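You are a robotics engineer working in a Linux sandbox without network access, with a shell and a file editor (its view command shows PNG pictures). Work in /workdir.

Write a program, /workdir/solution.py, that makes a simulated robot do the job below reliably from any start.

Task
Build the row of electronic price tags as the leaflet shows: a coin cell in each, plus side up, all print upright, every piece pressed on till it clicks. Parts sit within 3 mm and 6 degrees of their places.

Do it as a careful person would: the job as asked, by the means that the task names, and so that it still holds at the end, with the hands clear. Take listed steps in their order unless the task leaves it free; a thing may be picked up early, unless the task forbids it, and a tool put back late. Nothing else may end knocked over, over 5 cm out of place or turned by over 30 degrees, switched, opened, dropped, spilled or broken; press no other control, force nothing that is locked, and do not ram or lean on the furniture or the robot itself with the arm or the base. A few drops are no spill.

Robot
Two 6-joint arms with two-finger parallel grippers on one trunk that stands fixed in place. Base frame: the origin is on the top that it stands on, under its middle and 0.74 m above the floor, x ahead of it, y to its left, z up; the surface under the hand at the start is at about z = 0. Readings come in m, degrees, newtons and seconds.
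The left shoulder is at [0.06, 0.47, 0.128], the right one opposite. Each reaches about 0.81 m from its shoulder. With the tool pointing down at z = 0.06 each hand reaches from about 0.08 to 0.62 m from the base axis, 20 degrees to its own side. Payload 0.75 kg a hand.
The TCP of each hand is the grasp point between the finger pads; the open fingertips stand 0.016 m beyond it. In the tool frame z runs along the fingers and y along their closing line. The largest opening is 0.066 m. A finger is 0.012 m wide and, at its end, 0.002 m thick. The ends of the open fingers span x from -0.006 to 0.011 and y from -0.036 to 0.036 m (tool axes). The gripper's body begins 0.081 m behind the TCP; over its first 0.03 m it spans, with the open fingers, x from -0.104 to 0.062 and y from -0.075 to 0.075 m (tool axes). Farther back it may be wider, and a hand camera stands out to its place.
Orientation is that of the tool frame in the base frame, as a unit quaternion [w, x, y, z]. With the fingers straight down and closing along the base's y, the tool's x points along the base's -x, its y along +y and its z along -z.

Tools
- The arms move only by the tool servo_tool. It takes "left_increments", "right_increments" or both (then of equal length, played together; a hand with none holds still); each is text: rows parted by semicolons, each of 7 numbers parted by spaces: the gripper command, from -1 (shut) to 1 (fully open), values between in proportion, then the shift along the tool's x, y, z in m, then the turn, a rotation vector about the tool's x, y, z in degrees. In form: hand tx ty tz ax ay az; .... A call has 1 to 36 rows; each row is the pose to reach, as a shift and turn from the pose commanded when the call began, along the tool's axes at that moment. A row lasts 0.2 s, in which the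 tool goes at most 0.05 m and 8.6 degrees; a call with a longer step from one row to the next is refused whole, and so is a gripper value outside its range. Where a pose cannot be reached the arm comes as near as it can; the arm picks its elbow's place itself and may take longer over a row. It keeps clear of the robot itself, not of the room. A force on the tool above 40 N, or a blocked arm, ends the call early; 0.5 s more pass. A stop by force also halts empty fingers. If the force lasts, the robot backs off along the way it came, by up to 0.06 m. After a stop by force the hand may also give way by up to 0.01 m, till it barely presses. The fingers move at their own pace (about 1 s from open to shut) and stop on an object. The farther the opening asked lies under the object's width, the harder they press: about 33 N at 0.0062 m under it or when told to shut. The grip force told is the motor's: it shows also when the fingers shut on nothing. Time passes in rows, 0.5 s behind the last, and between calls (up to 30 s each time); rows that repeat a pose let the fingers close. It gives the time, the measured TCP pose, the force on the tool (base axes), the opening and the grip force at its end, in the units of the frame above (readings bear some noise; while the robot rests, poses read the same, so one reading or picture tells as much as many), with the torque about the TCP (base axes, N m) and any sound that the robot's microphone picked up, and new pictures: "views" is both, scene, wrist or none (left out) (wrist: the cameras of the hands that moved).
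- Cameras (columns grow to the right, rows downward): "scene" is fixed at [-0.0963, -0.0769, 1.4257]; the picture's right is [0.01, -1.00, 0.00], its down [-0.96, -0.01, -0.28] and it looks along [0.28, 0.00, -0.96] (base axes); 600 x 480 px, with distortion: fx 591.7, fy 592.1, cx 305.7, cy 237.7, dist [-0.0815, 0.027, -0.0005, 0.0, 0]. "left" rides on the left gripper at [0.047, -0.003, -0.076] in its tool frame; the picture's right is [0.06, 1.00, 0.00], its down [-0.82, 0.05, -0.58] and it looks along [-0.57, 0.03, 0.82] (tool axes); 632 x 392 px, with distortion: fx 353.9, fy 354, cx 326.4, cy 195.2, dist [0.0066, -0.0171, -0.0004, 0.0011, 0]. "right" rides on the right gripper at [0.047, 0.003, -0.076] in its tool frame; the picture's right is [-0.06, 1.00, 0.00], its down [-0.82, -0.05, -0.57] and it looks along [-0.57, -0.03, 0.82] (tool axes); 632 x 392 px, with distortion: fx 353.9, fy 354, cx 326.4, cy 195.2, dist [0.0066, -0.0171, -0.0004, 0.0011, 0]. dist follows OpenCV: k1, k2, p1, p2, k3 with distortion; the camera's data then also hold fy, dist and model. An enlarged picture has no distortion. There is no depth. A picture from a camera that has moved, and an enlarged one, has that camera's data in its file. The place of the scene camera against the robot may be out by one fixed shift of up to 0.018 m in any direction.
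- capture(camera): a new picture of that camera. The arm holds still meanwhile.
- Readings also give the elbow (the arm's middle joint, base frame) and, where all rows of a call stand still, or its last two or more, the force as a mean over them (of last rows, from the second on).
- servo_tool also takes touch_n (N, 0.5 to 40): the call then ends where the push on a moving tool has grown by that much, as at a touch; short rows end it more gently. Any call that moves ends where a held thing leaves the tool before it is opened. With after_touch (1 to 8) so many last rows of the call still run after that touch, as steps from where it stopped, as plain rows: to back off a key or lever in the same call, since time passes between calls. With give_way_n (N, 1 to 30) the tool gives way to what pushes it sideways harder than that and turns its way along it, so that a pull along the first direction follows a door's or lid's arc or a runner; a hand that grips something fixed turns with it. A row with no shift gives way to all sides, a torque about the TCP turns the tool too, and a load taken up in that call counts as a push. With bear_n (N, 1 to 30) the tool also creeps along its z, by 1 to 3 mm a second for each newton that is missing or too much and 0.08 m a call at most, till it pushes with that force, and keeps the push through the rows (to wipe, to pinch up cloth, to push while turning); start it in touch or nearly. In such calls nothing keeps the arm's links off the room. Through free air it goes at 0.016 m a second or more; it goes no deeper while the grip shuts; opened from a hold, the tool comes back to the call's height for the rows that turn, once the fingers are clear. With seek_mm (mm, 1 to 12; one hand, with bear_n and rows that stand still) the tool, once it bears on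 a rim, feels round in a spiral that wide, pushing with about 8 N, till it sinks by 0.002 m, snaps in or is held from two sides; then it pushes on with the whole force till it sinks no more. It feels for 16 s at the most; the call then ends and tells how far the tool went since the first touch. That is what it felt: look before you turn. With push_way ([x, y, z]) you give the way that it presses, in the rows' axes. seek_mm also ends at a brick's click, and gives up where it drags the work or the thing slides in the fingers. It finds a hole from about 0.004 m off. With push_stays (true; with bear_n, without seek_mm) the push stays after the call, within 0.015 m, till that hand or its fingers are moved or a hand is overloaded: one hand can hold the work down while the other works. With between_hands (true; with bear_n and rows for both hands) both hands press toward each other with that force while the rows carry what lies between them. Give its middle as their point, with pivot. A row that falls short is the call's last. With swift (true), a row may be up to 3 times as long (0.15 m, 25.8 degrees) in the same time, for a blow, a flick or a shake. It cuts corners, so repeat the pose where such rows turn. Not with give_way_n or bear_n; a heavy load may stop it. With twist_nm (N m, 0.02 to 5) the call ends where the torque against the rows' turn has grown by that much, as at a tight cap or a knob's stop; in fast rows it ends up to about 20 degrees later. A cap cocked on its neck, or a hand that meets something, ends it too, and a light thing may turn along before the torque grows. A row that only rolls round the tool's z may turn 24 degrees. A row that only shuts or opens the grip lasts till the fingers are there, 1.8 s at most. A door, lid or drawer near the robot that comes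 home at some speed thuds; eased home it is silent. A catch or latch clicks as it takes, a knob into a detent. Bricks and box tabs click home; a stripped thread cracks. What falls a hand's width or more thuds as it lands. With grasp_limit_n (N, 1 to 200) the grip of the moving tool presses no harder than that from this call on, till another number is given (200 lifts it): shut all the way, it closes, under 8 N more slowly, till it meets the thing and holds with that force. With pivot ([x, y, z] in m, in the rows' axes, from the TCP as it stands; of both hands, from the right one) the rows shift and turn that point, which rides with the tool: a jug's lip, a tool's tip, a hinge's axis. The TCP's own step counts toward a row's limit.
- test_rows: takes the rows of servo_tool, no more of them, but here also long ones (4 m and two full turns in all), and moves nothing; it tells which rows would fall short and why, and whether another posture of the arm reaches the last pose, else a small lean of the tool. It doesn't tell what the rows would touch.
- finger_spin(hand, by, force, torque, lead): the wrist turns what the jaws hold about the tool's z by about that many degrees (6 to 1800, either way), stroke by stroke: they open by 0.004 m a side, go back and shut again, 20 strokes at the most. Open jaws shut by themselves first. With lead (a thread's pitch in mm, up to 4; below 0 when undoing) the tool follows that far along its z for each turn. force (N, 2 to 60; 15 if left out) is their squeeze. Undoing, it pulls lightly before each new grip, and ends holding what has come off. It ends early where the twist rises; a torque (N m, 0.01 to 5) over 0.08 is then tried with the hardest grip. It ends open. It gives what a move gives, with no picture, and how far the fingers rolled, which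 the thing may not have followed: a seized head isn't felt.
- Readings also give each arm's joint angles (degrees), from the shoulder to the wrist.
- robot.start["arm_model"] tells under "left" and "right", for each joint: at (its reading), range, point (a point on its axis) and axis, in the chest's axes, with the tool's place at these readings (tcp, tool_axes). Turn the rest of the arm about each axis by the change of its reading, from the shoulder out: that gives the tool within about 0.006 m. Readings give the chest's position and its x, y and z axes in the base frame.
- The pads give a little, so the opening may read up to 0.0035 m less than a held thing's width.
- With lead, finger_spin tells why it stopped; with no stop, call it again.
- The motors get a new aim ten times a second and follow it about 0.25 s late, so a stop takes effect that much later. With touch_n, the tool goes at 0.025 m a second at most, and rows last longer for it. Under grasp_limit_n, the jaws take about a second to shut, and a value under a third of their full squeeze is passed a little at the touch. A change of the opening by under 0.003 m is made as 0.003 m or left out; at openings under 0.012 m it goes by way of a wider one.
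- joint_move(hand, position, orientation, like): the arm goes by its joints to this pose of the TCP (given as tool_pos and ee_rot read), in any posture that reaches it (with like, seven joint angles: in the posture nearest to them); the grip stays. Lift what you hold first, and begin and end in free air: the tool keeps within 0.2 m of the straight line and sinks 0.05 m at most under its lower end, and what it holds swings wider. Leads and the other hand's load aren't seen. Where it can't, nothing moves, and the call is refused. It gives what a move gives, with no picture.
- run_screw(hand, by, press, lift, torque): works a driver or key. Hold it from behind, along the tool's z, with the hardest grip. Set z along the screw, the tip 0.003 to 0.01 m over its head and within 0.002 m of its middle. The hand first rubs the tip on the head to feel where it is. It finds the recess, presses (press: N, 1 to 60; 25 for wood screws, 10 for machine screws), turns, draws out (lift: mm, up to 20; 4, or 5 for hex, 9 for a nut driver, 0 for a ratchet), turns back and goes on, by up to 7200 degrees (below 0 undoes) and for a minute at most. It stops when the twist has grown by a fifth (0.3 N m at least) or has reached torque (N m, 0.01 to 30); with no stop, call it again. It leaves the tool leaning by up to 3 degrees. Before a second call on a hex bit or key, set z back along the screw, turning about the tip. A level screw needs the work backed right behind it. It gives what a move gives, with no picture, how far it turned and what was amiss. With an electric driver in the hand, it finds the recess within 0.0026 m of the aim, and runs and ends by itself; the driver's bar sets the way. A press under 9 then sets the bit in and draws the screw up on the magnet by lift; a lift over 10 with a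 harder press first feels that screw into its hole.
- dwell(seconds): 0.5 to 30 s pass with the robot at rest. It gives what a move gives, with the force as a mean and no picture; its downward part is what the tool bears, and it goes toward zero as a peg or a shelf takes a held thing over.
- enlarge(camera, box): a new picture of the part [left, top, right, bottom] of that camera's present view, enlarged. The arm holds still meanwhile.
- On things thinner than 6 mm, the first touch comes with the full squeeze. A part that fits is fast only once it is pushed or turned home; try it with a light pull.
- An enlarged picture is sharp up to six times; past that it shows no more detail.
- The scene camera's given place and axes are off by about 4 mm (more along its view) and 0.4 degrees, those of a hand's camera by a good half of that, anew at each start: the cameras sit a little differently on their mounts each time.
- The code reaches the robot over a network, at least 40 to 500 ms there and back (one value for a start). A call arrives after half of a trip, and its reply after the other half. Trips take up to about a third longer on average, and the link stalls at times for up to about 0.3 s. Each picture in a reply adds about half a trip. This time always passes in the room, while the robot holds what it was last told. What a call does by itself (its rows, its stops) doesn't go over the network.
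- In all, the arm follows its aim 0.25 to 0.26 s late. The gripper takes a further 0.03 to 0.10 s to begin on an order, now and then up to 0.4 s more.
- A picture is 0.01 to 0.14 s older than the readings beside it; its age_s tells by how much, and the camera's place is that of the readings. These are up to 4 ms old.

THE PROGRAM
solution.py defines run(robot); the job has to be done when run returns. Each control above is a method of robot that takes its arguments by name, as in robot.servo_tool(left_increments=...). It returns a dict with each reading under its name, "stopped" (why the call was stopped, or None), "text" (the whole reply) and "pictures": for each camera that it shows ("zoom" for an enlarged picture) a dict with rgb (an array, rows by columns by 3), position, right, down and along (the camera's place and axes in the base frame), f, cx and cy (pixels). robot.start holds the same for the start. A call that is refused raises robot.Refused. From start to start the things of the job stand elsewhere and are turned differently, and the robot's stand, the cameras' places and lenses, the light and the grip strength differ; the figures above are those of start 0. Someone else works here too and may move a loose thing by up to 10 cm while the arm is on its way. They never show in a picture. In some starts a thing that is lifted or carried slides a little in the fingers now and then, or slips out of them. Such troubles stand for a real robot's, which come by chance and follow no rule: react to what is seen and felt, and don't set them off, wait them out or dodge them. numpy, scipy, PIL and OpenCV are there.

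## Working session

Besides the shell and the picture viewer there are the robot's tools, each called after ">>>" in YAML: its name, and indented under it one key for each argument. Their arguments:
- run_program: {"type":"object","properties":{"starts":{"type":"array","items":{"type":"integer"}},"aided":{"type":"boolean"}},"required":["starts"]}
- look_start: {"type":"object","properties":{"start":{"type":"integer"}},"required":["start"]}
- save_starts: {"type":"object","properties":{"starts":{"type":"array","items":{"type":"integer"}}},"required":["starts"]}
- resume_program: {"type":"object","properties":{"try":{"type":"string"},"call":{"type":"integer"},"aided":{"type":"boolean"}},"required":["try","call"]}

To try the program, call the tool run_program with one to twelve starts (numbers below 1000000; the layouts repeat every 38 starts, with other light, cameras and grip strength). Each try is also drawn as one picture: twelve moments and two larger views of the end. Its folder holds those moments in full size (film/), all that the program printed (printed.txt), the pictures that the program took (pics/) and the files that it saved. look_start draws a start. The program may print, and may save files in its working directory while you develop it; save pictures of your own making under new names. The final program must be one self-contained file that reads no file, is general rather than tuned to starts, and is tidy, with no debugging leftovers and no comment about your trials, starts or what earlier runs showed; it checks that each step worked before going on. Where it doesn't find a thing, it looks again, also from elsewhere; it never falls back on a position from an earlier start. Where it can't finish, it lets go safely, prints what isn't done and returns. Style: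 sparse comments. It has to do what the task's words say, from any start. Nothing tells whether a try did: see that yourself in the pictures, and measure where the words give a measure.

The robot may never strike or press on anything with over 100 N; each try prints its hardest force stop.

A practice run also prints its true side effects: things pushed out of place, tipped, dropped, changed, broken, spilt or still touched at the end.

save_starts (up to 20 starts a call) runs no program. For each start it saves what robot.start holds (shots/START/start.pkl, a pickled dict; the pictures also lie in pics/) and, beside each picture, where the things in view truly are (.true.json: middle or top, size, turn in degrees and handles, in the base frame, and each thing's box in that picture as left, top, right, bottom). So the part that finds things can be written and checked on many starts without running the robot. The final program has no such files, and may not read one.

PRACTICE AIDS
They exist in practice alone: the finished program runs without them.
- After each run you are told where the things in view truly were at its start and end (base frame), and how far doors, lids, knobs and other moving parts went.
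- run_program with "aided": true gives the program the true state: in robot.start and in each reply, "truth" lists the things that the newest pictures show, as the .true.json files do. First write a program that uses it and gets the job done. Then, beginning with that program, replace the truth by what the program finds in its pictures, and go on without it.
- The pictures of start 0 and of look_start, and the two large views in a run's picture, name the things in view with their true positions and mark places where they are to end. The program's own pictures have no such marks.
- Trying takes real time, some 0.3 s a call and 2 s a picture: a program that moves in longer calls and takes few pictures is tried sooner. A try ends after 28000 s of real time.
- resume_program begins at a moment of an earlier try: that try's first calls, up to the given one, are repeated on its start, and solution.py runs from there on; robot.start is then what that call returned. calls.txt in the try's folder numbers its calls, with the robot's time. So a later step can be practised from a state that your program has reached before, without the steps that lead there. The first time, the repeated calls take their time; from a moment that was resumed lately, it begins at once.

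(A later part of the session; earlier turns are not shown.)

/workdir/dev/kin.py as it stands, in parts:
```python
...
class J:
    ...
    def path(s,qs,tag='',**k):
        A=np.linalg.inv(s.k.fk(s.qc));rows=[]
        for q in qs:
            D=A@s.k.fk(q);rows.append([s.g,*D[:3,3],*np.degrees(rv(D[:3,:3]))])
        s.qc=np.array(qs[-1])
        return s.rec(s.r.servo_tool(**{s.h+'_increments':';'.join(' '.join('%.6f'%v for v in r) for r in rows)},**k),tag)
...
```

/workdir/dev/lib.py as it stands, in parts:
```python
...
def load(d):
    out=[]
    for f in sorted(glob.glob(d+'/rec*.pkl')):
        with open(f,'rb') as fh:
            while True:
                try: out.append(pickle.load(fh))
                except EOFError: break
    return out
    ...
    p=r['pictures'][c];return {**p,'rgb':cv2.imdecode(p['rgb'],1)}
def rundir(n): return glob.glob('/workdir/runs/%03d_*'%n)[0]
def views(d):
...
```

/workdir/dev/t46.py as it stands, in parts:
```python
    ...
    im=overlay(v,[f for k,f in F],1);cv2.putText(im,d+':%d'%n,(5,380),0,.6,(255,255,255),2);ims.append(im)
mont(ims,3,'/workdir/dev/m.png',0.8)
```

>>> run_program:
  starts: [1000,1001,1002,1003,1004,1005,1006,1007,1008,1009,1010,1011]
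  aided: false

```text
start 1000: the program ran to its end; ended at 1015 s after 524 calls; force stops 0; side effects: none; picture: runs/037_start1000/film.png
truly, at the start (base frame, m): tag rail middle [0.23, -0.04, 0.007], turned -91.0 degrees; coin cell middle [0.12, 0.098, 0.016], turned -95.0 degrees; coin cell middle [0.116, 0.048, 0.016], turned -95.0 degrees; coin cell middle [0.111, -0.002, 0.016], turned -95.0 degrees; coin cell middle [0.107, -0.051, 0.016], turned -95.0 degrees; end stop middle [0.031, 0.179, 0.008], turned 98.0 degrees; tag back middle [0.29, 0.248, 0.006], turned 41.0 degrees; noodle sauce tag front middle [0.219, -0.349, 0.005], turned -131.0 degrees; tag back middle [0.014, 0.276, 0.006], turned 130.0 degrees; pickled greens tag front middle [0.336, -0.529, 0.005], turned -24.0 degrees; tag back middle [0.174, 0.241, 0.006], turned -76.0 degrees; stock powder tag front middle [0.089, -0.203, 0.005], turned 172.0 degrees; table salt tag front middle [0.008, -0.304, 0.005], turned -145.0 degrees; end stop middle [0.323, -0.209, 0.008], turned 116.0 degrees; price tag chart middle [0.491, -0.26, 0.133], turned -86.0 degrees; price tag leaflet middle [0.482, 0.19, 0.133], turned -93.0 degrees
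truly, at the end (base frame, m): tag rail middle [0.226, -0.053, 0.007], turned -92.0 degrees; end stop middle [0.233, 0.132, 0.015], turned 87.0 degrees; tag back middle [0.231, 0.082, 0.013], turned -92.0 degrees; noodle sauce tag front middle [0.231, 0.082, 0.021], turned -92.0 degrees; tag back middle [0.224, -0.11, 0.013], turned -93.0 degrees; pickled greens tag front middle [0.228, 0.004, 0.021], turned -92.0 degrees; sale flag middle [0.226, -0.053, 0.015], turned -92.0 degrees; tag back middle [0.228, 0.004, 0.013], turned -93.0 degrees; stock powder tag front middle [0.224, -0.11, 0.021], turned -92.0 degrees; tag back middle [0.221, -0.188, 0.013], turned -93.0 degrees; table salt tag front middle [0.221, -0.188, 0.021], turned -93.0 degrees; end stop middle [0.219, -0.238, 0.015], turned 88.0 degrees; price tag chart middle [0.491, -0.26, 0.133], turned -86.0 degrees; price tag leaflet middle [0.482, 0.19, 0.133], turned -93.0 degrees; shelf leaflet middle [0.504, 0.795, 0.133], turned -90.0 degrees

start 1001: the program ran to its end; ended at 1215 s after 684 calls; force stops 0; side effects: none; picture: runs/037_start1001/film.png
truly, at the start (base frame, m): tag rail middle [0.325, -0.053, 0.007], turned -87.0 degrees; coin cell middle [0.202, 0.084, 0.016], turned -104.0 degrees; coin cell middle [0.19, 0.036, 0.016], turned -104.0 degrees; coin cell middle [0.178, -0.013, 0.016], turned -104.0 degrees; coin cell middle [0.165, -0.061, 0.016], turned -104.0 degrees; end stop middle [0.168, 0.154, 0.008], turned -97.0 degrees; tag back middle [0.111, 0.312, 0.006], turned 173.0 degrees; noodle sauce tag front middle [0.241, -0.442, 0.005], turned 170.0 degrees; tag back middle [0.202, 0.409, 0.006], turned 29.0 degrees; pickled greens tag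 front middle [0.161, -0.267, 0.005], turned -107.0 degrees; sale flag middle [0.434, -0.059, 0.008], turned -34.0 degrees; tag back middle [0.319, 0.315, 0.006], turned 78.0 degrees; stock powder tag front middle [0.404, -0.232, 0.006], turned 100.0 degrees; tag back middle [0.418, 0.297, 0.006], turned -164.0 degrees; table salt tag front middle [0.268, -0.215, 0.006], turned 98.0 degrees; end stop middle [0.246, -0.32, 0.008], turned 91.0 degrees
truly, at the end (base frame, m): tag rail middle [0.324, -0.06, 0.007], turned -86.0 degrees; end stop middle [0.312, 0.124, 0.015], turned 95.0 degrees; tag back middle [0.328, -0.117, 0.013], turned -86.0 degrees; noodle sauce tag front middle [0.315, 0.074, 0.021], turned -86.0 degrees; tag back middle [0.333, -0.195, 0.013], turned -86.0 degrees; pickled greens tag front middle [0.32, -0.003, 0.021], turned -86.0 degrees; sale flag middle [0.324, -0.06, 0.015], turned -87.0 degrees; tag back middle [0.32, -0.003, 0.013], turned -86.0 degrees; stock powder tag front middle [0.328, -0.117, 0.021], turned -86.0 degrees; tag back middle [0.315, 0.074, 0.013], turned -86.0 degrees; table salt tag front middle [0.333, -0.195, 0.021], turned -86.0 degrees; end stop middle [0.336, -0.245, 0.015], turned -87.0 degrees; price tag chart middle [0.596, -0.293, 0.133], turned -87.0 degrees; price tag leaflet middle [0.601, 0.217, 0.133], turned -94.0 degrees

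start 1002: the program ran to its end; ended at 1047 s after 575 calls; force stops 0; side effects: none; picture: runs/037_start1002/film.png
truly, at the start (base frame, m): tag rail middle [0.369, -0.168, 0.007], turned -92.0 degrees; coin cell middle [0.284, 0.04, 0.016], turned -92.0 degrees; coin cell middle [0.282, -0.01, 0.016], turned -92.0 degrees; coin cell middle [0.28, -0.059, 0.016], turned -92.0 degrees; coin cell middle [0.278, -0.109, 0.016], turned -92.0 degrees; end stop middle [0.364, 0.345, 0.008], turned 143.0 degrees; tag back middle [0.387, 0.238, 0.006], turned -132.0 degrees; noodle sauce tag front middle [0.251, -0.305, 0.005], turned 123.0 degrees; tag back middle [0.438, -0.03, 0.007], turned 83.0 degrees; pickled greens tag front middle [0.151, -0.06, 0.005], turned 104.0 degrees; sale flag middle [0.24, -0.176, 0.008], turned -88.0 degrees; stock powder tag front middle [0.347, -0.426, 0.005], turned 139.0 degrees; tag back middle [0.479, 0.212, 0.006], turned -86.0 degrees; table salt tag front middle [0.388, -0.574, 0.005], turned -171.0 degrees; end stop middle [0.443, -0.359, 0.008], turned -14.0 degrees; price tag chart middle [0.651, -0.308, 0.133], turned -87.0 degrees
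truly, at the end (base frame, m): tag rail middle [0.369, -0.163, 0.007], turned -93.0 degrees; end stop middle [0.378, 0.021, 0.015], turned 87.0 degrees; tag back middle [0.375, -0.029, 0.013], turned -94.0 degrees; noodle sauce tag front middle [0.375, -0.029, 0.021], turned -93.0 degrees; pickled greens tag front middle [0.372, -0.107, 0.021], turned -93.0 degrees; sale flag middle [0.369, -0.163, 0.015], turned -92.0 degrees; tag back middle [0.363, -0.298, 0.013], turned -92.0 degrees; stock powder tag front middle [0.366, -0.22, 0.021], turned -92.0 degrees; tag back middle [0.366, -0.22, 0.013], turned -93.0 degrees; table salt tag front middle [0.363, -0.298, 0.021], turned -93.0 degrees; end stop middle [0.361, -0.348, 0.015], turned 87.0 degrees; price tag chart middle [0.651, -0.308, 0.133], turned -87.0 degrees

start 1003: the program ran to its end; ended at 1048 s after 502 calls; force stops 0; side effects: none; picture: runs/037_start1003/film.png
truly, at the start (base frame, m): tag rail middle [0.362, -0.065, 0.007], turned -84.0 degrees; coin cell middle [0.223, 0.103, 0.016], turned -89.0 degrees; coin cell middle [0.224, 0.053, 0.016], turned -89.0 degrees; coin cell middle [0.225, 0.003, 0.016], turned -89.0 degrees; coin cell middle [0.226, -0.047, 0.016], turned -89.0 degrees; end stop middle [0.278, 0.247, 0.008], turned -24.0 degrees; tag back middle [0.056, 0.11, 0.006], turned -141.0 degrees; noodle sauce tag front middle [0.113, -0.04, 0.005], turned -20.0 degrees; tag back middle [0.363, 0.28, 0.006], turned -97.0 degrees; pickled greens tag front middle [0.228, -0.257, 0.005], turned 160.0 degrees; sale flag middle [0.227, -0.136, 0.008], turned -70.0 degrees; tag back middle [0.426, 0.053, 0.007], turned 4.0 degrees; stock powder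 tag front middle [0.198, -0.537, 0.005], turned -55.0 degrees; table salt tag front middle [0.288, -0.45, 0.005], turned 60.0 degrees; end stop middle [0.128, -0.244, 0.008], turned 68.0 degrees; cell stand middle [0.225, 0.028, 0.007], turned -89.0 degrees
truly, at the end (base frame, m): tag rail middle [0.359, -0.07, 0.007], turned -84.0 degrees; end stop middle [0.34, 0.114, 0.015], turned 97.0 degrees; tag back middle [0.365, -0.127, 0.013], turned -84.0 degrees; noodle sauce tag front middle [0.345, 0.064, 0.021], turned -84.0 degrees; tag back middle [0.345, 0.064, 0.013], turned -84.0 degrees; pickled greens tag front middle [0.353, -0.013, 0.021], turned -84.0 degrees; sale flag middle [0.359, -0.07, 0.015], turned -85.0 degrees; tag back middle [0.373, -0.204, 0.013], turned -84.0 degrees; stock powder tag front middle [0.365, -0.127, 0.021], turned -83.0 degrees; tag back middle [0.353, -0.013, 0.013], turned -84.0 degrees; table salt tag front middle [0.373, -0.204, 0.021], turned -84.0 degrees; end stop middle [0.378, -0.254, 0.015], turned 96.0 degrees; price tag chart middle [0.579, -0.315, 0.133], turned -82.0 degrees

start 1004: the program ran to its end; ended at 1185 s after 586 calls; force stops 0; side effects: none; picture: runs/037_start1004/film.png
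truly, at the start (base frame, m): tag rail middle [0.366, -0.043, 0.007], turned -88.0 degrees; coin cell middle [0.251, 0.025, 0.016], turned -95.0 degrees; coin cell middle [0.247, -0.025, 0.016], turned -95.0 degrees; coin cell middle [0.243, -0.075, 0.016], turned -95.0 degrees; coin cell middle [0.239, -0.125, 0.016], turned -95.0 degrees; end stop middle [0.416, 0.132, 0.01], turned -162.0 degrees; tag back middle [0.197, 0.302, 0.006], turned 48.0 degrees; noodle sauce tag front middle [0.408, -0.519, 0.005], turned 156.0 degrees; tag back middle [0.224, 0.14, 0.006], turned 170.0 degrees; pickled greens tag front middle [0.474, -0.235, 0.005], turned -60.0 degrees; sale flag middle [0.442, -0.399, 0.008], turned 83.0 degrees; tag back middle [0.389, 0.274, 0.006], turned -140.0 degrees; stock powder tag front middle [0.176, -0.246, 0.005], turned -98.0 degrees; tag back middle [0.137, -0.055, 0.006], turned 92.0 degrees; table salt tag front middle [0.317, -0.383, 0.005], turned -106.0 degrees; end stop middle [0.489, -0.092, 0.008], turned 139.0 degrees
truly, at the end (base frame, m): tag rail middle [0.36, -0.044, 0.007], turned -88.0 degrees; end stop middle [0.353, 0.14, 0.015], turned -87.0 degrees; tag back middle [0.365, -0.179, 0.013], turned -87.0 degrees; noodle sauce tag front middle [0.355, 0.091, 0.021], turned -87.0 degrees; tag back middle [0.355, 0.091, 0.013], turned -88.0 degrees; pickled greens tag front middle [0.358, 0.013, 0.021], turned -88.0 degrees; sale flag middle [0.36, -0.044, 0.015], turned -88.0 degrees; tag back middle [0.358, 0.013, 0.013], turned -88.0 degrees; stock powder tag front middle [0.362, -0.101, 0.021], turned -88.0 degrees; tag back middle [0.362, -0.101, 0.013], turned -88.0 degrees; table salt tag front middle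 [0.365, -0.179, 0.021], turned -88.0 degrees; end stop middle [0.367, -0.229, 0.015], turned 92.0 degrees; header card middle [0.355, 0.795, 0.046], turned 0.0 degrees; price tag leaflet middle [0.564, 0.181, 0.133], turned -87.0 degrees; price tag chart middle [0.651, -0.297, 0.133], turned -87.0 degrees

start 1005: the program ran to its end; ended at 953 s after 530 calls; force stops 0; side effects: none; picture: runs/037_start1005/film.png
truly, at the start (base frame, m): tag rail middle [0.34, 0.0, 0.007], turned -90.0 degrees; coin cell middle [0.144, 0.11, 0.016], turned -58.0 degrees; coin cell middle [0.171, 0.068, 0.016], turned -58.0 degrees; coin cell middle [0.197, 0.025, 0.016], turned -58.0 degrees; coin cell middle [0.223, -0.017, 0.016], turned -58.0 degrees; end stop middle [0.428, 0.014, 0.008], turned 59.0 degrees; tag back middle [0.32, 0.395, 0.006], turned -110.0 degrees; noodle sauce tag front middle [0.105, -0.285, 0.005], turned -25.0 degrees; tag back middle [0.115, 0.272, 0.006], turned 157.0 degrees; pickled greens tag front middle [0.426, -0.275, 0.005], turned 13.0 degrees; sale flag middle [0.314, -0.442, 0.008], turned 92.0 degrees; tag back middle [0.416, 0.308, 0.006], turned -18.0 degrees; stock powder tag front middle [0.418, -0.169, 0.006], turned -54.0 degrees; tag back middle [0.236, 0.238, 0.006], turned 47.0 degrees; table salt tag front middle [0.119, -0.125, 0.005], turned 154.0 degrees; end stop middle [0.197, -0.402, 0.008], turned -150.0 degrees
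truly, at the end (base frame, m): tag rail middle [0.34, 0.004, 0.007], turned -90.0 degrees; end stop middle [0.34, 0.189, 0.015], turned 90.0 degrees; tag back middle [0.34, 0.061, 0.013], turned -90.0 degrees; noodle sauce tag front middle [0.34, 0.139, 0.021], turned -90.0 degrees; tag back middle [0.34, -0.053, 0.013], turned -90.0 degrees; pickled greens tag front middle [0.34, 0.061, 0.021], turned -90.0 degrees; sale flag middle [0.34, 0.004, 0.015], turned -90.0 degrees; tag back middle [0.34, -0.131, 0.013], turned -90.0 degrees; stock powder tag front middle [0.34, -0.053, 0.021], turned -90.0 degrees; tag back middle [0.34, 0.139, 0.013], turned -90.0 degrees; table salt tag front middle [0.34, -0.131, 0.021], turned -90.0 degrees; end stop middle [0.34, -0.181, 0.015], turned -91.0 degrees; price tag leaflet middle [0.581, 0.276, 0.133], turned -91.0 degrees

start 1006: the program ran to its end; ended at 1108 s after 637 calls; force stops 0; side effects: none; picture: runs/037_start1006/film.png
truly, at the start (base frame, m): tag rail middle [0.352, -0.008, 0.007], turned -90.0 degrees; coin cell middle [0.25, 0.064, 0.016], turned -93.0 degrees; coin cell middle [0.248, 0.014, 0.016], turned -93.0 degrees; coin cell middle [0.245, -0.036, 0.016], turned -93.0 degrees; coin cell middle [0.243, -0.086, 0.016], turned -93.0 degrees; end stop middle [0.058, 0.281, 0.008], turned 45.0 degrees; noodle sauce tag front middle [0.128, -0.21, 0.005], turned -53.0 degrees; tag back middle [0.153, 0.179, 0.006], turned 159.0 degrees; pickled greens tag front middle [0.163, -0.005, 0.005], turned 130.0 degrees; sale flag middle [0.457, -0.113, 0.008], turned 101.0 degrees; tag back middle [0.412, 0.326, 0.006], turned -167.0 degrees; stock powder tag front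 middle [0.324, -0.311, 0.005], turned 144.0 degrees; tag back middle [0.418, 0.161, 0.007], turned 73.0 degrees; table salt tag front middle [0.438, -0.369, 0.005], turned 157.0 degrees; end stop middle [0.415, 0.089, 0.01], turned -67.0 degrees; rubber mat middle [0.352, -0.008, 0.002], turned -90.0 degrees
truly, at the end (base frame, m): tag rail middle [0.342, 0.018, 0.007], turned -92.0 degrees; end stop middle [0.349, 0.203, 0.015], turned -91.0 degrees; tag back middle [0.34, -0.039, 0.013], turned -93.0 degrees; noodle sauce tag front middle [0.347, 0.153, 0.021], turned -92.0 degrees; tag back middle [0.347, 0.153, 0.013], turned -92.0 degrees; pickled greens tag front middle [0.344, 0.075, 0.021], turned -92.0 degrees; sale flag middle [0.342, 0.018, 0.015], turned -92.0 degrees; tag back middle [0.344, 0.075, 0.013], turned -92.0 degrees; stock powder tag front middle [0.34, -0.039, 0.021], turned -92.0 degrees; tag back middle [0.337, -0.117, 0.013], turned -92.0 degrees; table salt tag front middle [0.337, -0.117, 0.021], turned -92.0 degrees; end stop middle [0.336, -0.167, 0.015], turned 88.0 degrees; price tag leaflet middle [0.587, 0.261, 0.133], turned -94.0 degrees

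start 1007: the program ran to its end; ended at 1178 s after 597 calls; force stops 0; side effects: none; picture: runs/037_start1007/film.png
truly, at the start (base frame, m): tag rail middle [0.455, 0.02, 0.006], turned 79.0 degrees; coin cell middle [0.241, 0.11, 0.016], turned -84.0 degrees; coin cell middle [0.246, 0.061, 0.016], turned -84.0 degrees; coin cell middle [0.252, 0.011, 0.016], turned -84.0 degrees; coin cell middle [0.257, -0.039, 0.016], turned -84.0 degrees; end stop middle [0.273, 0.458, 0.008], turned -33.0 degrees; tag back middle [0.281, 0.21, 0.006], turned 47.0 degrees; noodle sauce tag front middle [0.343, -0.131, 0.007], turned -86.0 degrees; tag back middle [0.356, 0.368, 0.006], turned -153.0 degrees; pickled greens tag front middle [0.298, -0.466, 0.005], turned 59.0 degrees; sale flag middle [0.449, -0.373, 0.008], turned 91.0 degrees; tag back middle [0.205, 0.304, 0.006], turned -177.0 degrees; stock powder tag front middle [0.287, -0.217, 0.005], turned 19.0 degrees; tag back middle [0.467, 0.294, 0.006], turned -7.0 degrees; table salt tag front middle [0.309, -0.372, 0.005], turned -91.0 degrees; end stop middle [0.224, -0.338, 0.008], turned -38.0 degrees
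truly, at the end (base frame, m): tag rail middle [0.454, 0.02, 0.006], turned 81.0 degrees; end stop middle [0.483, 0.203, 0.013], turned 81.0 degrees; tag back middle [0.475, 0.154, 0.011], turned -100.0 degrees; noodle sauce tag front middle [0.476, 0.154, 0.019], turned -100.0 degrees; tag back middle [0.432, -0.113, 0.013], turned -99.0 degrees; pickled greens tag front middle [0.463, 0.076, 0.02], turned -99.0 degrees; sale flag middle [0.454, 0.02, 0.015], turned -99.0 degrees; tag back middle [0.445, -0.036, 0.013], turned -99.0 degrees; stock powder tag front middle [0.445, -0.036, 0.021], turned -98.0 degrees; tag back middle [0.463, 0.077, 0.012], turned -100.0 degrees; table salt tag front middle [0.433, -0.113, 0.021], turned -99.0 degrees; end stop middle [0.425, -0.162, 0.016], turned 81.0 degrees

start 1008: the program ran to its end; ended at 1017 s after 567 calls; force stops 0; side effects: none; picture: runs/037_start1008/film.png
truly, at the start (base frame, m): tag rail middle [0.477, 0.048, 0.004], turned 88.0 degrees; coin cell middle [0.27, 0.075, 0.016], turned -90.0 degrees; coin cell middle [0.27, 0.025, 0.016], turned -90.0 degrees; coin cell middle [0.27, -0.025, 0.016], turned -90.0 degrees; coin cell middle [0.27, -0.075, 0.016], turned -90.0 degrees; end stop middle [0.164, -0.01, 0.008], turned -166.0 degrees; tag back middle [0.306, 0.365, 0.006], turned -94.0 degrees; noodle sauce tag front middle [0.245, -0.191, 0.005], turned -164.0 degrees; tag back middle [0.291, 0.501, 0.006], turned 40.0 degrees; pickled greens tag front middle [0.254, -0.473, 0.005], turned 123.0 degrees; sale flag middle [0.083, -0.271, 0.008], turned -151.0 degrees; tag back middle [0.26, 0.175, 0.006], turned -59.0 degrees; stock powder tag front middle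 [0.435, -0.38, 0.005], turned 155.0 degrees; tag back middle [0.4, 0.391, 0.006], turned -97.0 degrees; table salt tag front middle [0.427, -0.295, 0.005], turned -30.0 degrees; end stop middle [0.315, 0.072, 0.01], turned -6.0 degrees
truly, at the end (base frame, m): tag rail middle [0.48, 0.055, 0.004], turned 84.0 degrees; tag back middle [0.475, -0.002, 0.01], turned -96.0 degrees; noodle sauce tag front middle [0.494, 0.189, 0.018], turned -96.0 degrees; pickled greens tag front middle [0.486, 0.111, 0.018], turned -96.0 degrees; sale flag middle [0.48, 0.055, 0.012], turned -96.0 degrees; tag back middle [0.486, 0.111, 0.01], turned -96.0 degrees; stock powder tag front middle [0.475, -0.002, 0.018], turned -95.0 degrees; tag back middle [0.494, 0.189, 0.01], turned -96.0 degrees; end stop middle [0.499, 0.239, 0.012], turned -95.0 degrees; price tag chart middle [0.645, -0.27, 0.133], turned -87.0 degrees

start 1009: the program ran to its end; ended at 1065 s after 557 calls; force stops 0; side effects: none; picture: runs/037_start1009/film.png
truly, at the start (base frame, m): tag rail middle [0.34, 0.0, 0.007], turned -90.0 degrees; coin cell middle [0.208, 0.082, 0.016], turned -85.0 degrees; coin cell middle [0.212, 0.032, 0.016], turned -85.0 degrees; coin cell middle [0.216, -0.017, 0.016], turned -85.0 degrees; coin cell middle [0.22, -0.067, 0.016], turned -85.0 degrees; end stop middle [0.279, 0.063, 0.01], turned 146.0 degrees; tag back middle [0.412, 0.21, 0.007], turned 116.0 degrees; noodle sauce tag front middle [0.26, -0.217, 0.006], turned 155.0 degrees; tag back middle [0.189, 0.194, 0.006], turned 60.0 degrees; pickled greens tag front middle [0.332, -0.352, 0.005], turned 131.0 degrees; sale flag middle [0.455, -0.164, 0.008], turned -51.0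 degrees; tag back middle [0.331, 0.299, 0.006], turned -115.0 degrees; stock powder tag front middle [0.228, -0.45, 0.005], turned -35.0 degrees; tag back middle [0.298, 0.429, 0.006], turned -160.0 degrees; table salt tag front middle [0.152, -0.323, 0.005], turned -158.0 degrees; end stop middle [0.161, -0.188, 0.008], turned 95.0 degrees
truly, at the end (base frame, m): tag rail middle [0.337, -0.002, 0.007], turned -90.0 degrees; end stop middle [0.336, 0.183, 0.015], turned -90.0 degrees; tag back middle [0.338, -0.137, 0.013], turned -89.0 degrees; noodle sauce tag front middle [0.336, 0.133, 0.021], turned -90.0 degrees; tag back middle [0.336, 0.133, 0.013], turned -90.0 degrees; pickled greens tag front middle [0.336, 0.055, 0.021], turned -89.0 degrees; sale flag middle [0.337, -0.002, 0.015], turned -89.0 degrees; tag back middle [0.336, 0.055, 0.013], turned -90.0 degrees; stock powder tag front middle [0.337, -0.059, 0.021], turned -89.0 degrees; tag back middle [0.337, -0.059, 0.013], turned -90.0 degrees; table salt tag front middle [0.338, -0.137, 0.021], turned -90.0 degrees; end stop middle [0.338, -0.187, 0.015], turned -90.0 degrees; price tag leaflet middle [0.593, 0.262, 0.133], turned -93.0 degrees; price tag chart middle [0.61, -0.254, 0.133], turned -89.0 degrees

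start 1010: the program ran to its end; ended at 1258 s after 701 calls; force stops 0; side effects: none; picture: runs/037_start1010/film.png
truly, at the start (base frame, m): tag rail middle [0.473, -0.072, 0.006], turned 88.0 degrees; coin cell middle [0.291, -0.047, 0.016], turned -97.0 degrees; coin cell middle [0.285, -0.097, 0.016], turned -97.0 degrees; coin cell middle [0.278, -0.146, 0.016], turned -97.0 degrees; coin cell middle [0.272, -0.196, 0.016], turned -97.0 degrees; end stop middle [0.46, 0.383, 0.008], turned 171.0 degrees; tag back middle [0.152, 0.261, 0.006], turned 179.0 degrees; noodle sauce tag front middle [0.369, -0.5, 0.005], turned -170.0 degrees; tag back middle [0.293, 0.234, 0.006], turned 48.0 degrees; pickled greens tag front middle [0.443, -0.346, 0.005], turned 170.0 degrees; sale flag middle [0.274, -0.472, 0.008], turned -105.0 degrees; tag back middle [0.317, 0.367, 0.006], turned -119.0 degrees; stock powder tag front middle [0.298, -0.364, 0.005], turned -4.0 degrees; tag back middle [0.426, 0.265, 0.006], turned -162.0 degrees; table salt tag front middle [0.188, -0.268, 0.005], turned -134.0 degrees; end stop middle [0.27, 0.057, 0.008], turned -116.0 degrees
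truly, at the end (base frame, m): tag rail middle [0.471, -0.078, 0.006], turned 89.0 degrees; end stop middle [0.468, -0.263, 0.014], turned -92.0 degrees; tag back middle [0.47, -0.135, 0.012], turned -91.0 degrees; noodle sauce tag front middle [0.474, 0.057, 0.02], turned -91.0 degrees; tag back middle [0.469, -0.213, 0.012], turned -92.0 degrees; pickled greens tag front middle [0.473, -0.021, 0.02], turned -91.0 degrees; sale flag middle [0.472, -0.078, 0.014], turned -91.0 degrees; tag back middle [0.472, -0.021, 0.012], turned -91.0 degrees; stock powder tag front middle [0.471, -0.135, 0.02], turned -91.0 degrees; tag back middle [0.474, 0.057, 0.012], turned -91.0 degrees; table salt tag front middle [0.47, -0.213, 0.02], turned -92.0 degrees; end stop middle [0.475, 0.107, 0.014], turned 89.0 degrees; price tag chart middle [0.623, -0.27, 0.133], turned -89.0 degrees; cell stand middle [0.281, -0.122, 0.007], turned -97.0 degrees

start 1011: the program ran to its end; ended at 1201 s after 564 calls; force stops 0; side effects: none; picture: runs/037_start1011/film.png
truly, at the start (base frame, m): tag rail middle [0.39, -0.05, 0.007], turned -90.0 degrees; coin cell middle [0.264, -0.046, 0.016], turned -93.0 degrees; coin cell middle [0.262, -0.096, 0.016], turned -93.0 degrees; coin cell middle [0.259, -0.146, 0.016], turned -93.0 degrees; coin cell middle [0.257, -0.196, 0.016], turned -93.0 degrees; end stop middle [0.273, 0.07, 0.008], turned 54.0 degrees; tag back middle [0.486, 0.344, 0.006], turned -79.0 degrees; noodle sauce tag front middle [0.482, -0.182, 0.005], turned -136.0 degrees; tag back middle [0.126, -0.004, 0.006], turned -135.0 degrees; pickled greens tag front middle [0.141, -0.32, 0.005], turned -153.0 degrees; sale flag middle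 [0.264, -0.369, 0.008], turned -18.0 degrees; tag back middle [0.385, 0.233, 0.006], turned 17.0 degrees; stock powder tag front middle [0.356, -0.495, 0.005], turned 15.0 degrees; tag back middle [0.49, 0.064, 0.006], turned -112.0 degrees; table salt tag front middle [0.468, -0.47, 0.005], turned 163.0 degrees; end stop middle [0.324, -0.088, 0.01], turned -47.0 degrees
truly, at the end (base frame, m): tag rail middle [0.391, -0.048, 0.007], turned -90.0 degrees; end stop middle [0.391, 0.137, 0.015], turned -89.0 degrees; tag back middle [0.391, 0.009, 0.013], turned -89.0 degrees; noodle sauce tag front middle [0.391, 0.087, 0.021], turned -90.0 degrees; tag back middle [0.391, -0.105, 0.013], turned -90.0 degrees; pickled greens tag front middle [0.391, 0.009, 0.021], turned -90.0 degrees; sale flag middle [0.391, -0.048, 0.015], turned -90.0 degrees; tag back middle [0.391, 0.087, 0.013], turned -90.0 degrees; stock powder tag front middle [0.391, -0.105, 0.021], turned -90.0 degrees; tag back middle [0.391, -0.183, 0.013], turned -90.0 degrees; table salt tag front middle [0.391, -0.183, 0.021], turned -90.0 degrees; end stop middle [0.391, -0.233, 0.015], turned 89.0 degrees; cell stand middle [0.261, -0.12, 0.007], turned -93.0 degrees; price tag chart middle [0.636, -0.274, 0.133], turned -90.0 degrees
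```

```bash
cd /workdir; cp solution.py /tmp/final_v1.py; for d in runs/037_*; do echo "$d: printed: $(wc -c < $d/printed.txt) bytes; $(head -c 300 $d/printed.txt)"; done; ls runs/037_start1008/film; ls runs/037_start1008/pics | tail -5; ls runs/037_start1008/pics | wc -l; tail -8 runs/037_start1008/calls.txt | cut -c1-220
```

```text
runs/037_start1000: printed: 0 bytes; 
runs/037_start1001: printed: 0 bytes; 
runs/037_start1002: printed: 0 bytes; 
runs/037_start1003: printed: 0 bytes; 
runs/037_start1004: printed: 0 bytes; 
runs/037_start1005: printed: 0 bytes; 
runs/037_start1006: printed: 0 bytes; 
runs/037_start1007: printed: 0 bytes; 
runs/037_start1008: printed: 0 bytes; 
runs/037_start1009: printed: 0 bytes; 
runs/037_start1010: printed: 0 bytes; 
runs/037_start1011: printed: 0 bytes; 
00_0s.png
01_43s.png
02_74s.png
03_118s.png
04_195s.png
05_246s.png
06_341s.png
07_424s.png
08_585s.png
09_807s.png
10_899s.png
11_1017s.png
605_right.png
607_right.json
607_right.png
611_right.json
611_right.png
388
560 1002.1 s servo_tool
561 1004.3 s servo_tool
562 1006.8 s servo_tool
563 1009.0 s servo_tool
564 1010.1 s servo_tool
565 1011.8 s servo_tool
566 1013.3 s servo_tool
567 1017.4 s servo_tool
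```

View /workdir/runs/037_start1008/film.png

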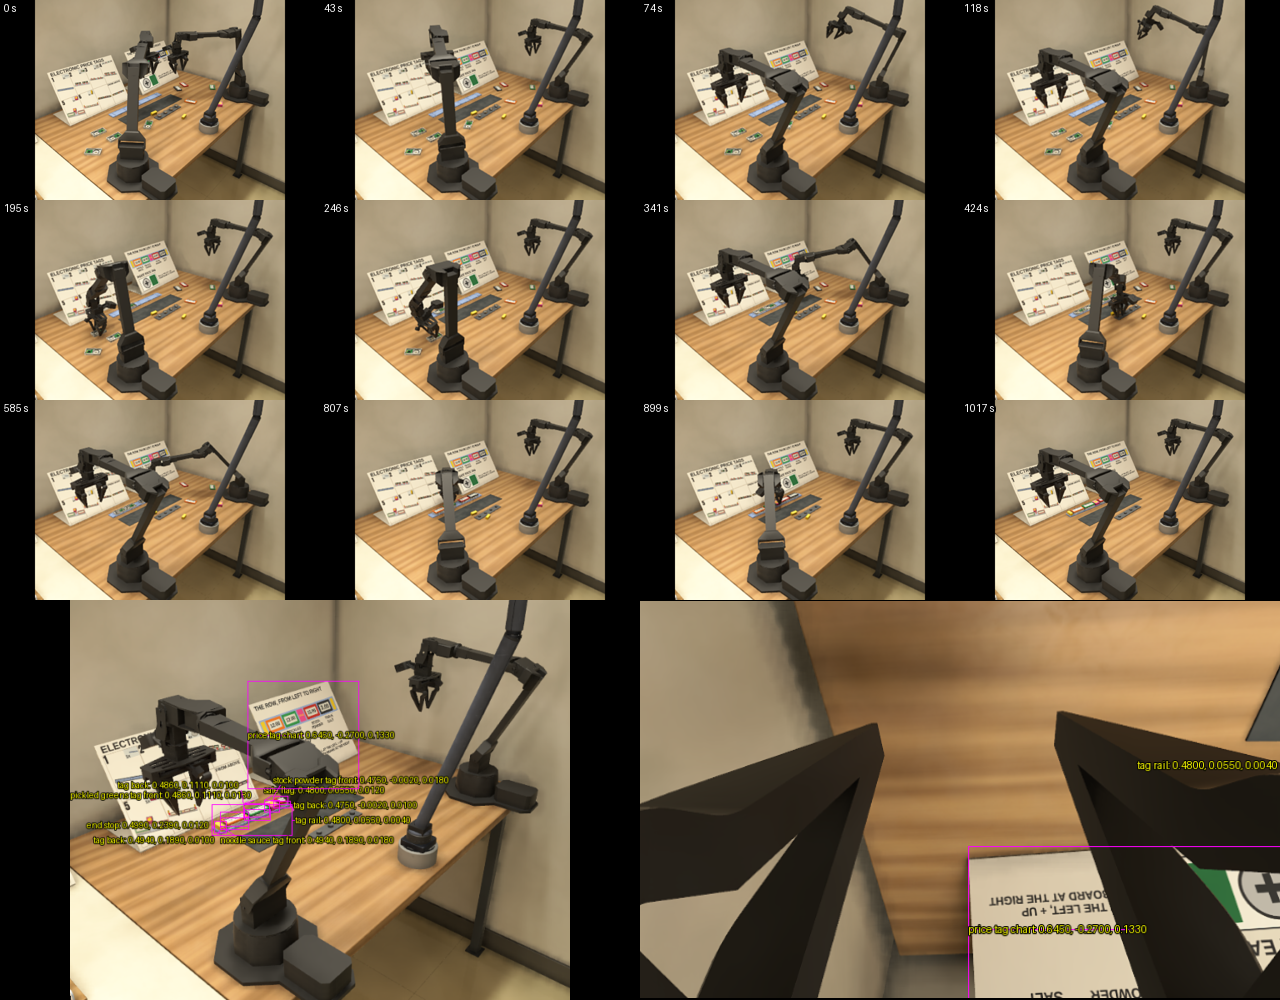

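```bash
cd /workdir; cat > dev/lastpics.py <<'EOF'
"""lastpics.py DIR N [STEP]: montage of the last pictures of a run"""
import sys,glob,os,cv2,numpy as np
d,n=sys.argv[1],int(sys.argv[2]);step=int(sys.argv[3]) if len(sys.argv)>3 else 1
fs=sorted(glob.glob(f'/workdir/runs/{d}/pics/*.png'),key=lambda f:int(os.path.basename(f).split('_')[0]))[::-step][:n][::-1]
ims=[cv2.putText(cv2.resize(cv2.imread(f),(421,261)),os.path.basename(f),(4,16),0,.5,(0,255,255),1) for f in fs]
ims+=[ims[0]*0]*(-len(ims)%3)
cv2.imwrite('/workdir/dev/m.png',np.vstack([np.hstack(ims[i:i+3]) for i in range(0,len(ims),3)]))
EOF
python3 dev/lastpics.py 037_start1008 12 2
```

```text
(no output)
```

View /workdir/dev/m.png

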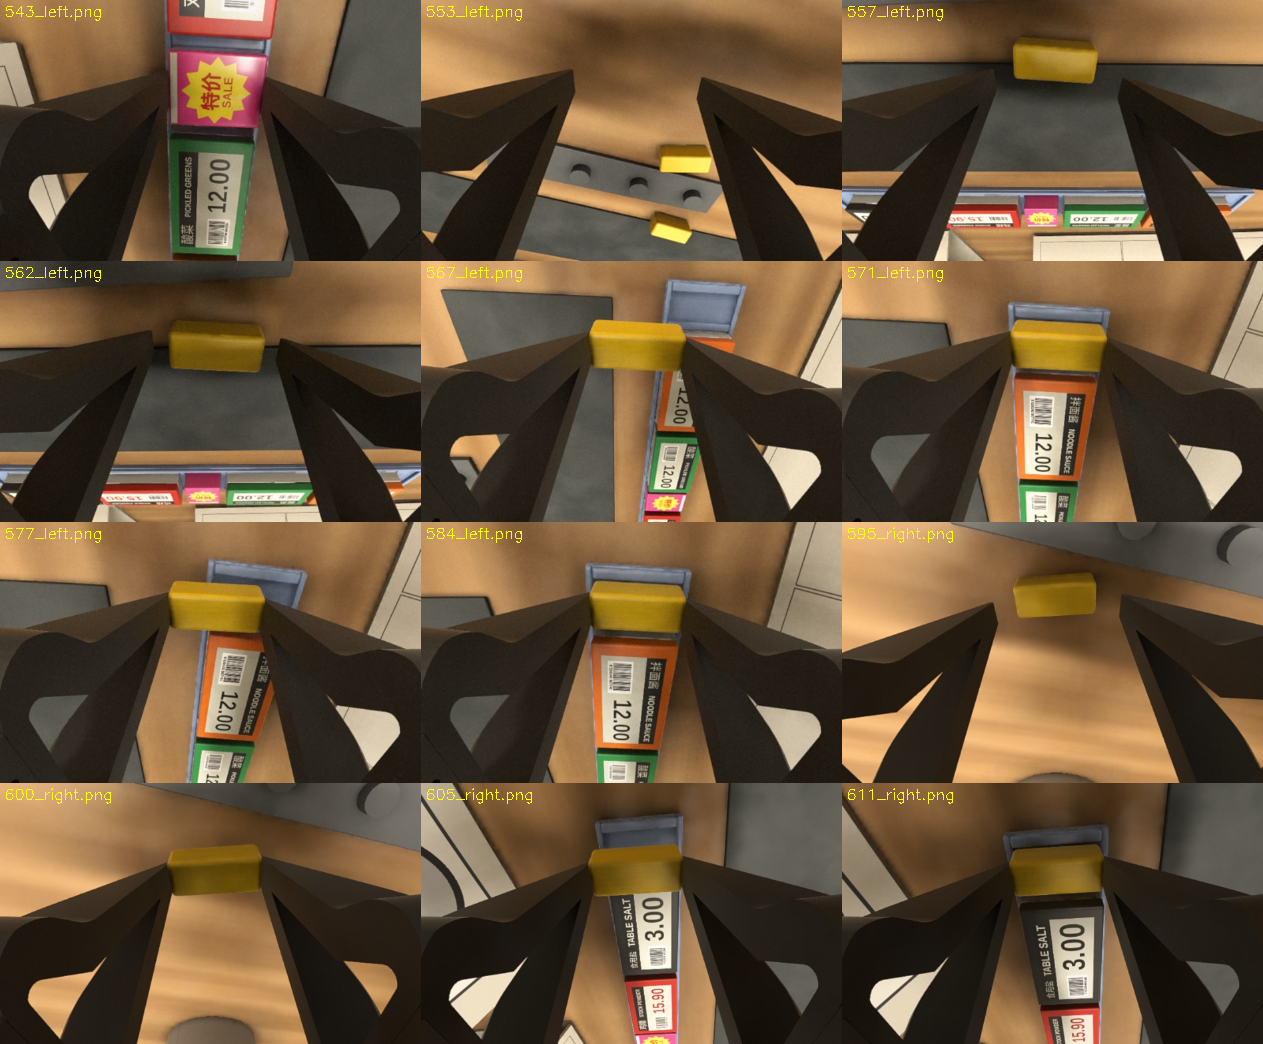

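>>> look_start:
  start: 1008

```text
time_s: 0.0
left_tool_pos: [0.3416, 0.0905, 0.2486]
left_ee_rot: [-0.007, 0.004, 1.0, 0.01]
left_force: [-0.5, 0.5, -0.8]
left_wrist_torque: [-0.02, -0.02, -0.01]
left_finger_gap: 0.0659
left_grasp_force: 0.0
left_joint angles: [53.4, 26.6, 0.0, 48.2, 0.0, 106.5, 53.0]
left_elbow: [0.1719, 0.319, 0.3701]
right_tool_pos: [0.3171, -0.1545, 0.2082]
right_ee_rot: [-0.007, -0.004, 1.0, -0.008]
right_force: [-0.5, 0.2, 0.2]
right_wrist_torque: [-0.01, 0.06, -0.01]
right_finger_gap: 0.0659
right_grasp_force: 0.1
right_joint angles: [50.8, 10.1, 0.0, 80.8, 0.1, 90.3, 50.4]
right_elbow: [0.13, -0.384, 0.4129]
chest position: [-0.0001, -0.0001, 0.128]
chest axes: [[1.0, -0.0004, 0.0], [0.0004, 1.0, 0.0], [0.0, 0.0, 1.0]]
pictures: runs/038_start1008/pics/000_scene.png, runs/038_start1008/pics/000_right.png, runs/038_start1008/pics/000_left.png
```

```bash
cd /workdir; python3 -c "
import cv2
im=cv2.imread('runs/038_start1008/pics/000_scene.png');print(im.shape)
cv2.imwrite('dev/m.png',cv2.resize(im,None,fx=2,fy=2,interpolation=cv2.INTER_CUBIC))"; python3 dev/lastpics.py 037_start1002 9 4; cp dev/m.png dev/m2.png; python3 -c "
import cv2
im=cv2.imread('runs/038_start1008/pics/000_scene.png')
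cv2.imwrite('dev/m.png',cv2.resize(im,None,fx=2,fy=2,interpolation=cv2.INTER_CUBIC))"
```

```text
(480, 600, 3)
```

View /workdir/dev/m.png

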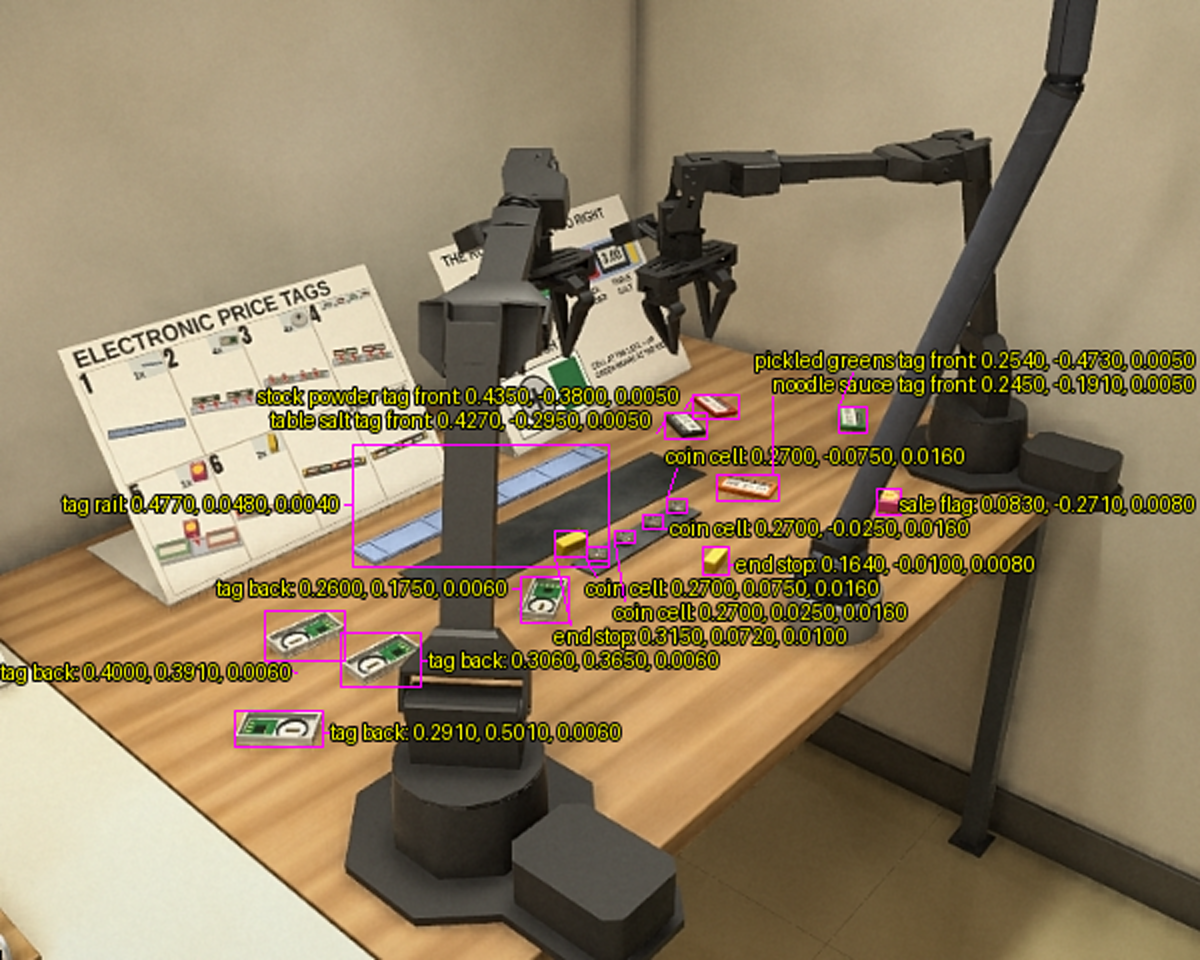

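```bash
cd /workdir; cat > dev/cellpics.py <<'EOF'
"""cellpics.py RUNNO 'x y yaw' ...: last side view of each open tag (rail's end pose per start)"""
import sys,glob,os,cv2,json,numpy as np
rows=[]
for d,rail in zip(sorted(glob.glob('/workdir/runs/%03d_*'%int(sys.argv[1]))),sys.argv[2:]):
    x,y,a=map(float,rail.split());a=np.radians(a if a<0 else a-180);ex=np.array([np.cos(a),np.sin(a),0]);ey=np.array([-ex[1],ex[0],0]);o=np.array([x,y,0])
    best={}
    for f in sorted(glob.glob(d+'/pics/*.json'),key=lambda f:int(os.path.basename(f).split('_')[0])):
        if 'scene' in f or 'true' in f:continue
        j=json.load(open(f));j=j.get('camera',j) if not 'position' in j else j
        p,r,dn,al=(np.array(j[k]) for k in('position','right','down','along'))
        t=p+.089*al-.0055*dn-o
        for k,tx in enumerate((-.135,-.057,.057,.135)):
            if .028<abs(t@ey)<.07 and abs(t@ex-tx+.008)<.03 and .04<t[2]<.12 and abs(r@ey)>.9:best[k]=f
    ims=[]
    for k in range(4):
        im=cv2.resize(cv2.imread(best[k].replace('.json','.png')),(316,196),interpolation=cv2.INTER_AREA) if k in best else np.zeros((196,316,3),np.uint8)
        ims.append(cv2.putText(im,d[-4:]+' '+os.path.basename(best.get(k,'-'))[:-5],(4,14),0,.45,(0,255,255),1))
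    rows.append(np.hstack(ims))
cv2.imwrite('/workdir/dev/m.png',np.vstack(rows[:6]))
if rows[6:]:cv2.imwrite('/workdir/dev/m2.png',np.vstack(rows[6:]))
EOF
python3 dev/cellpics.py 37 "0.226 -0.053 -92" "0.324 -0.06 -86" "0.369 -0.163 -93" "0.359 -0.07 -84" "0.36 -0.044 -88" "0.34 0.004 -90" "0.342 0.018 -92" "0.454 0.02 81" "0.48 0.055 84" "0.337 -0.002 -90" "0.471 -0.078 89" "0.391 -0.048 -90"
```

```text
(no output)
```

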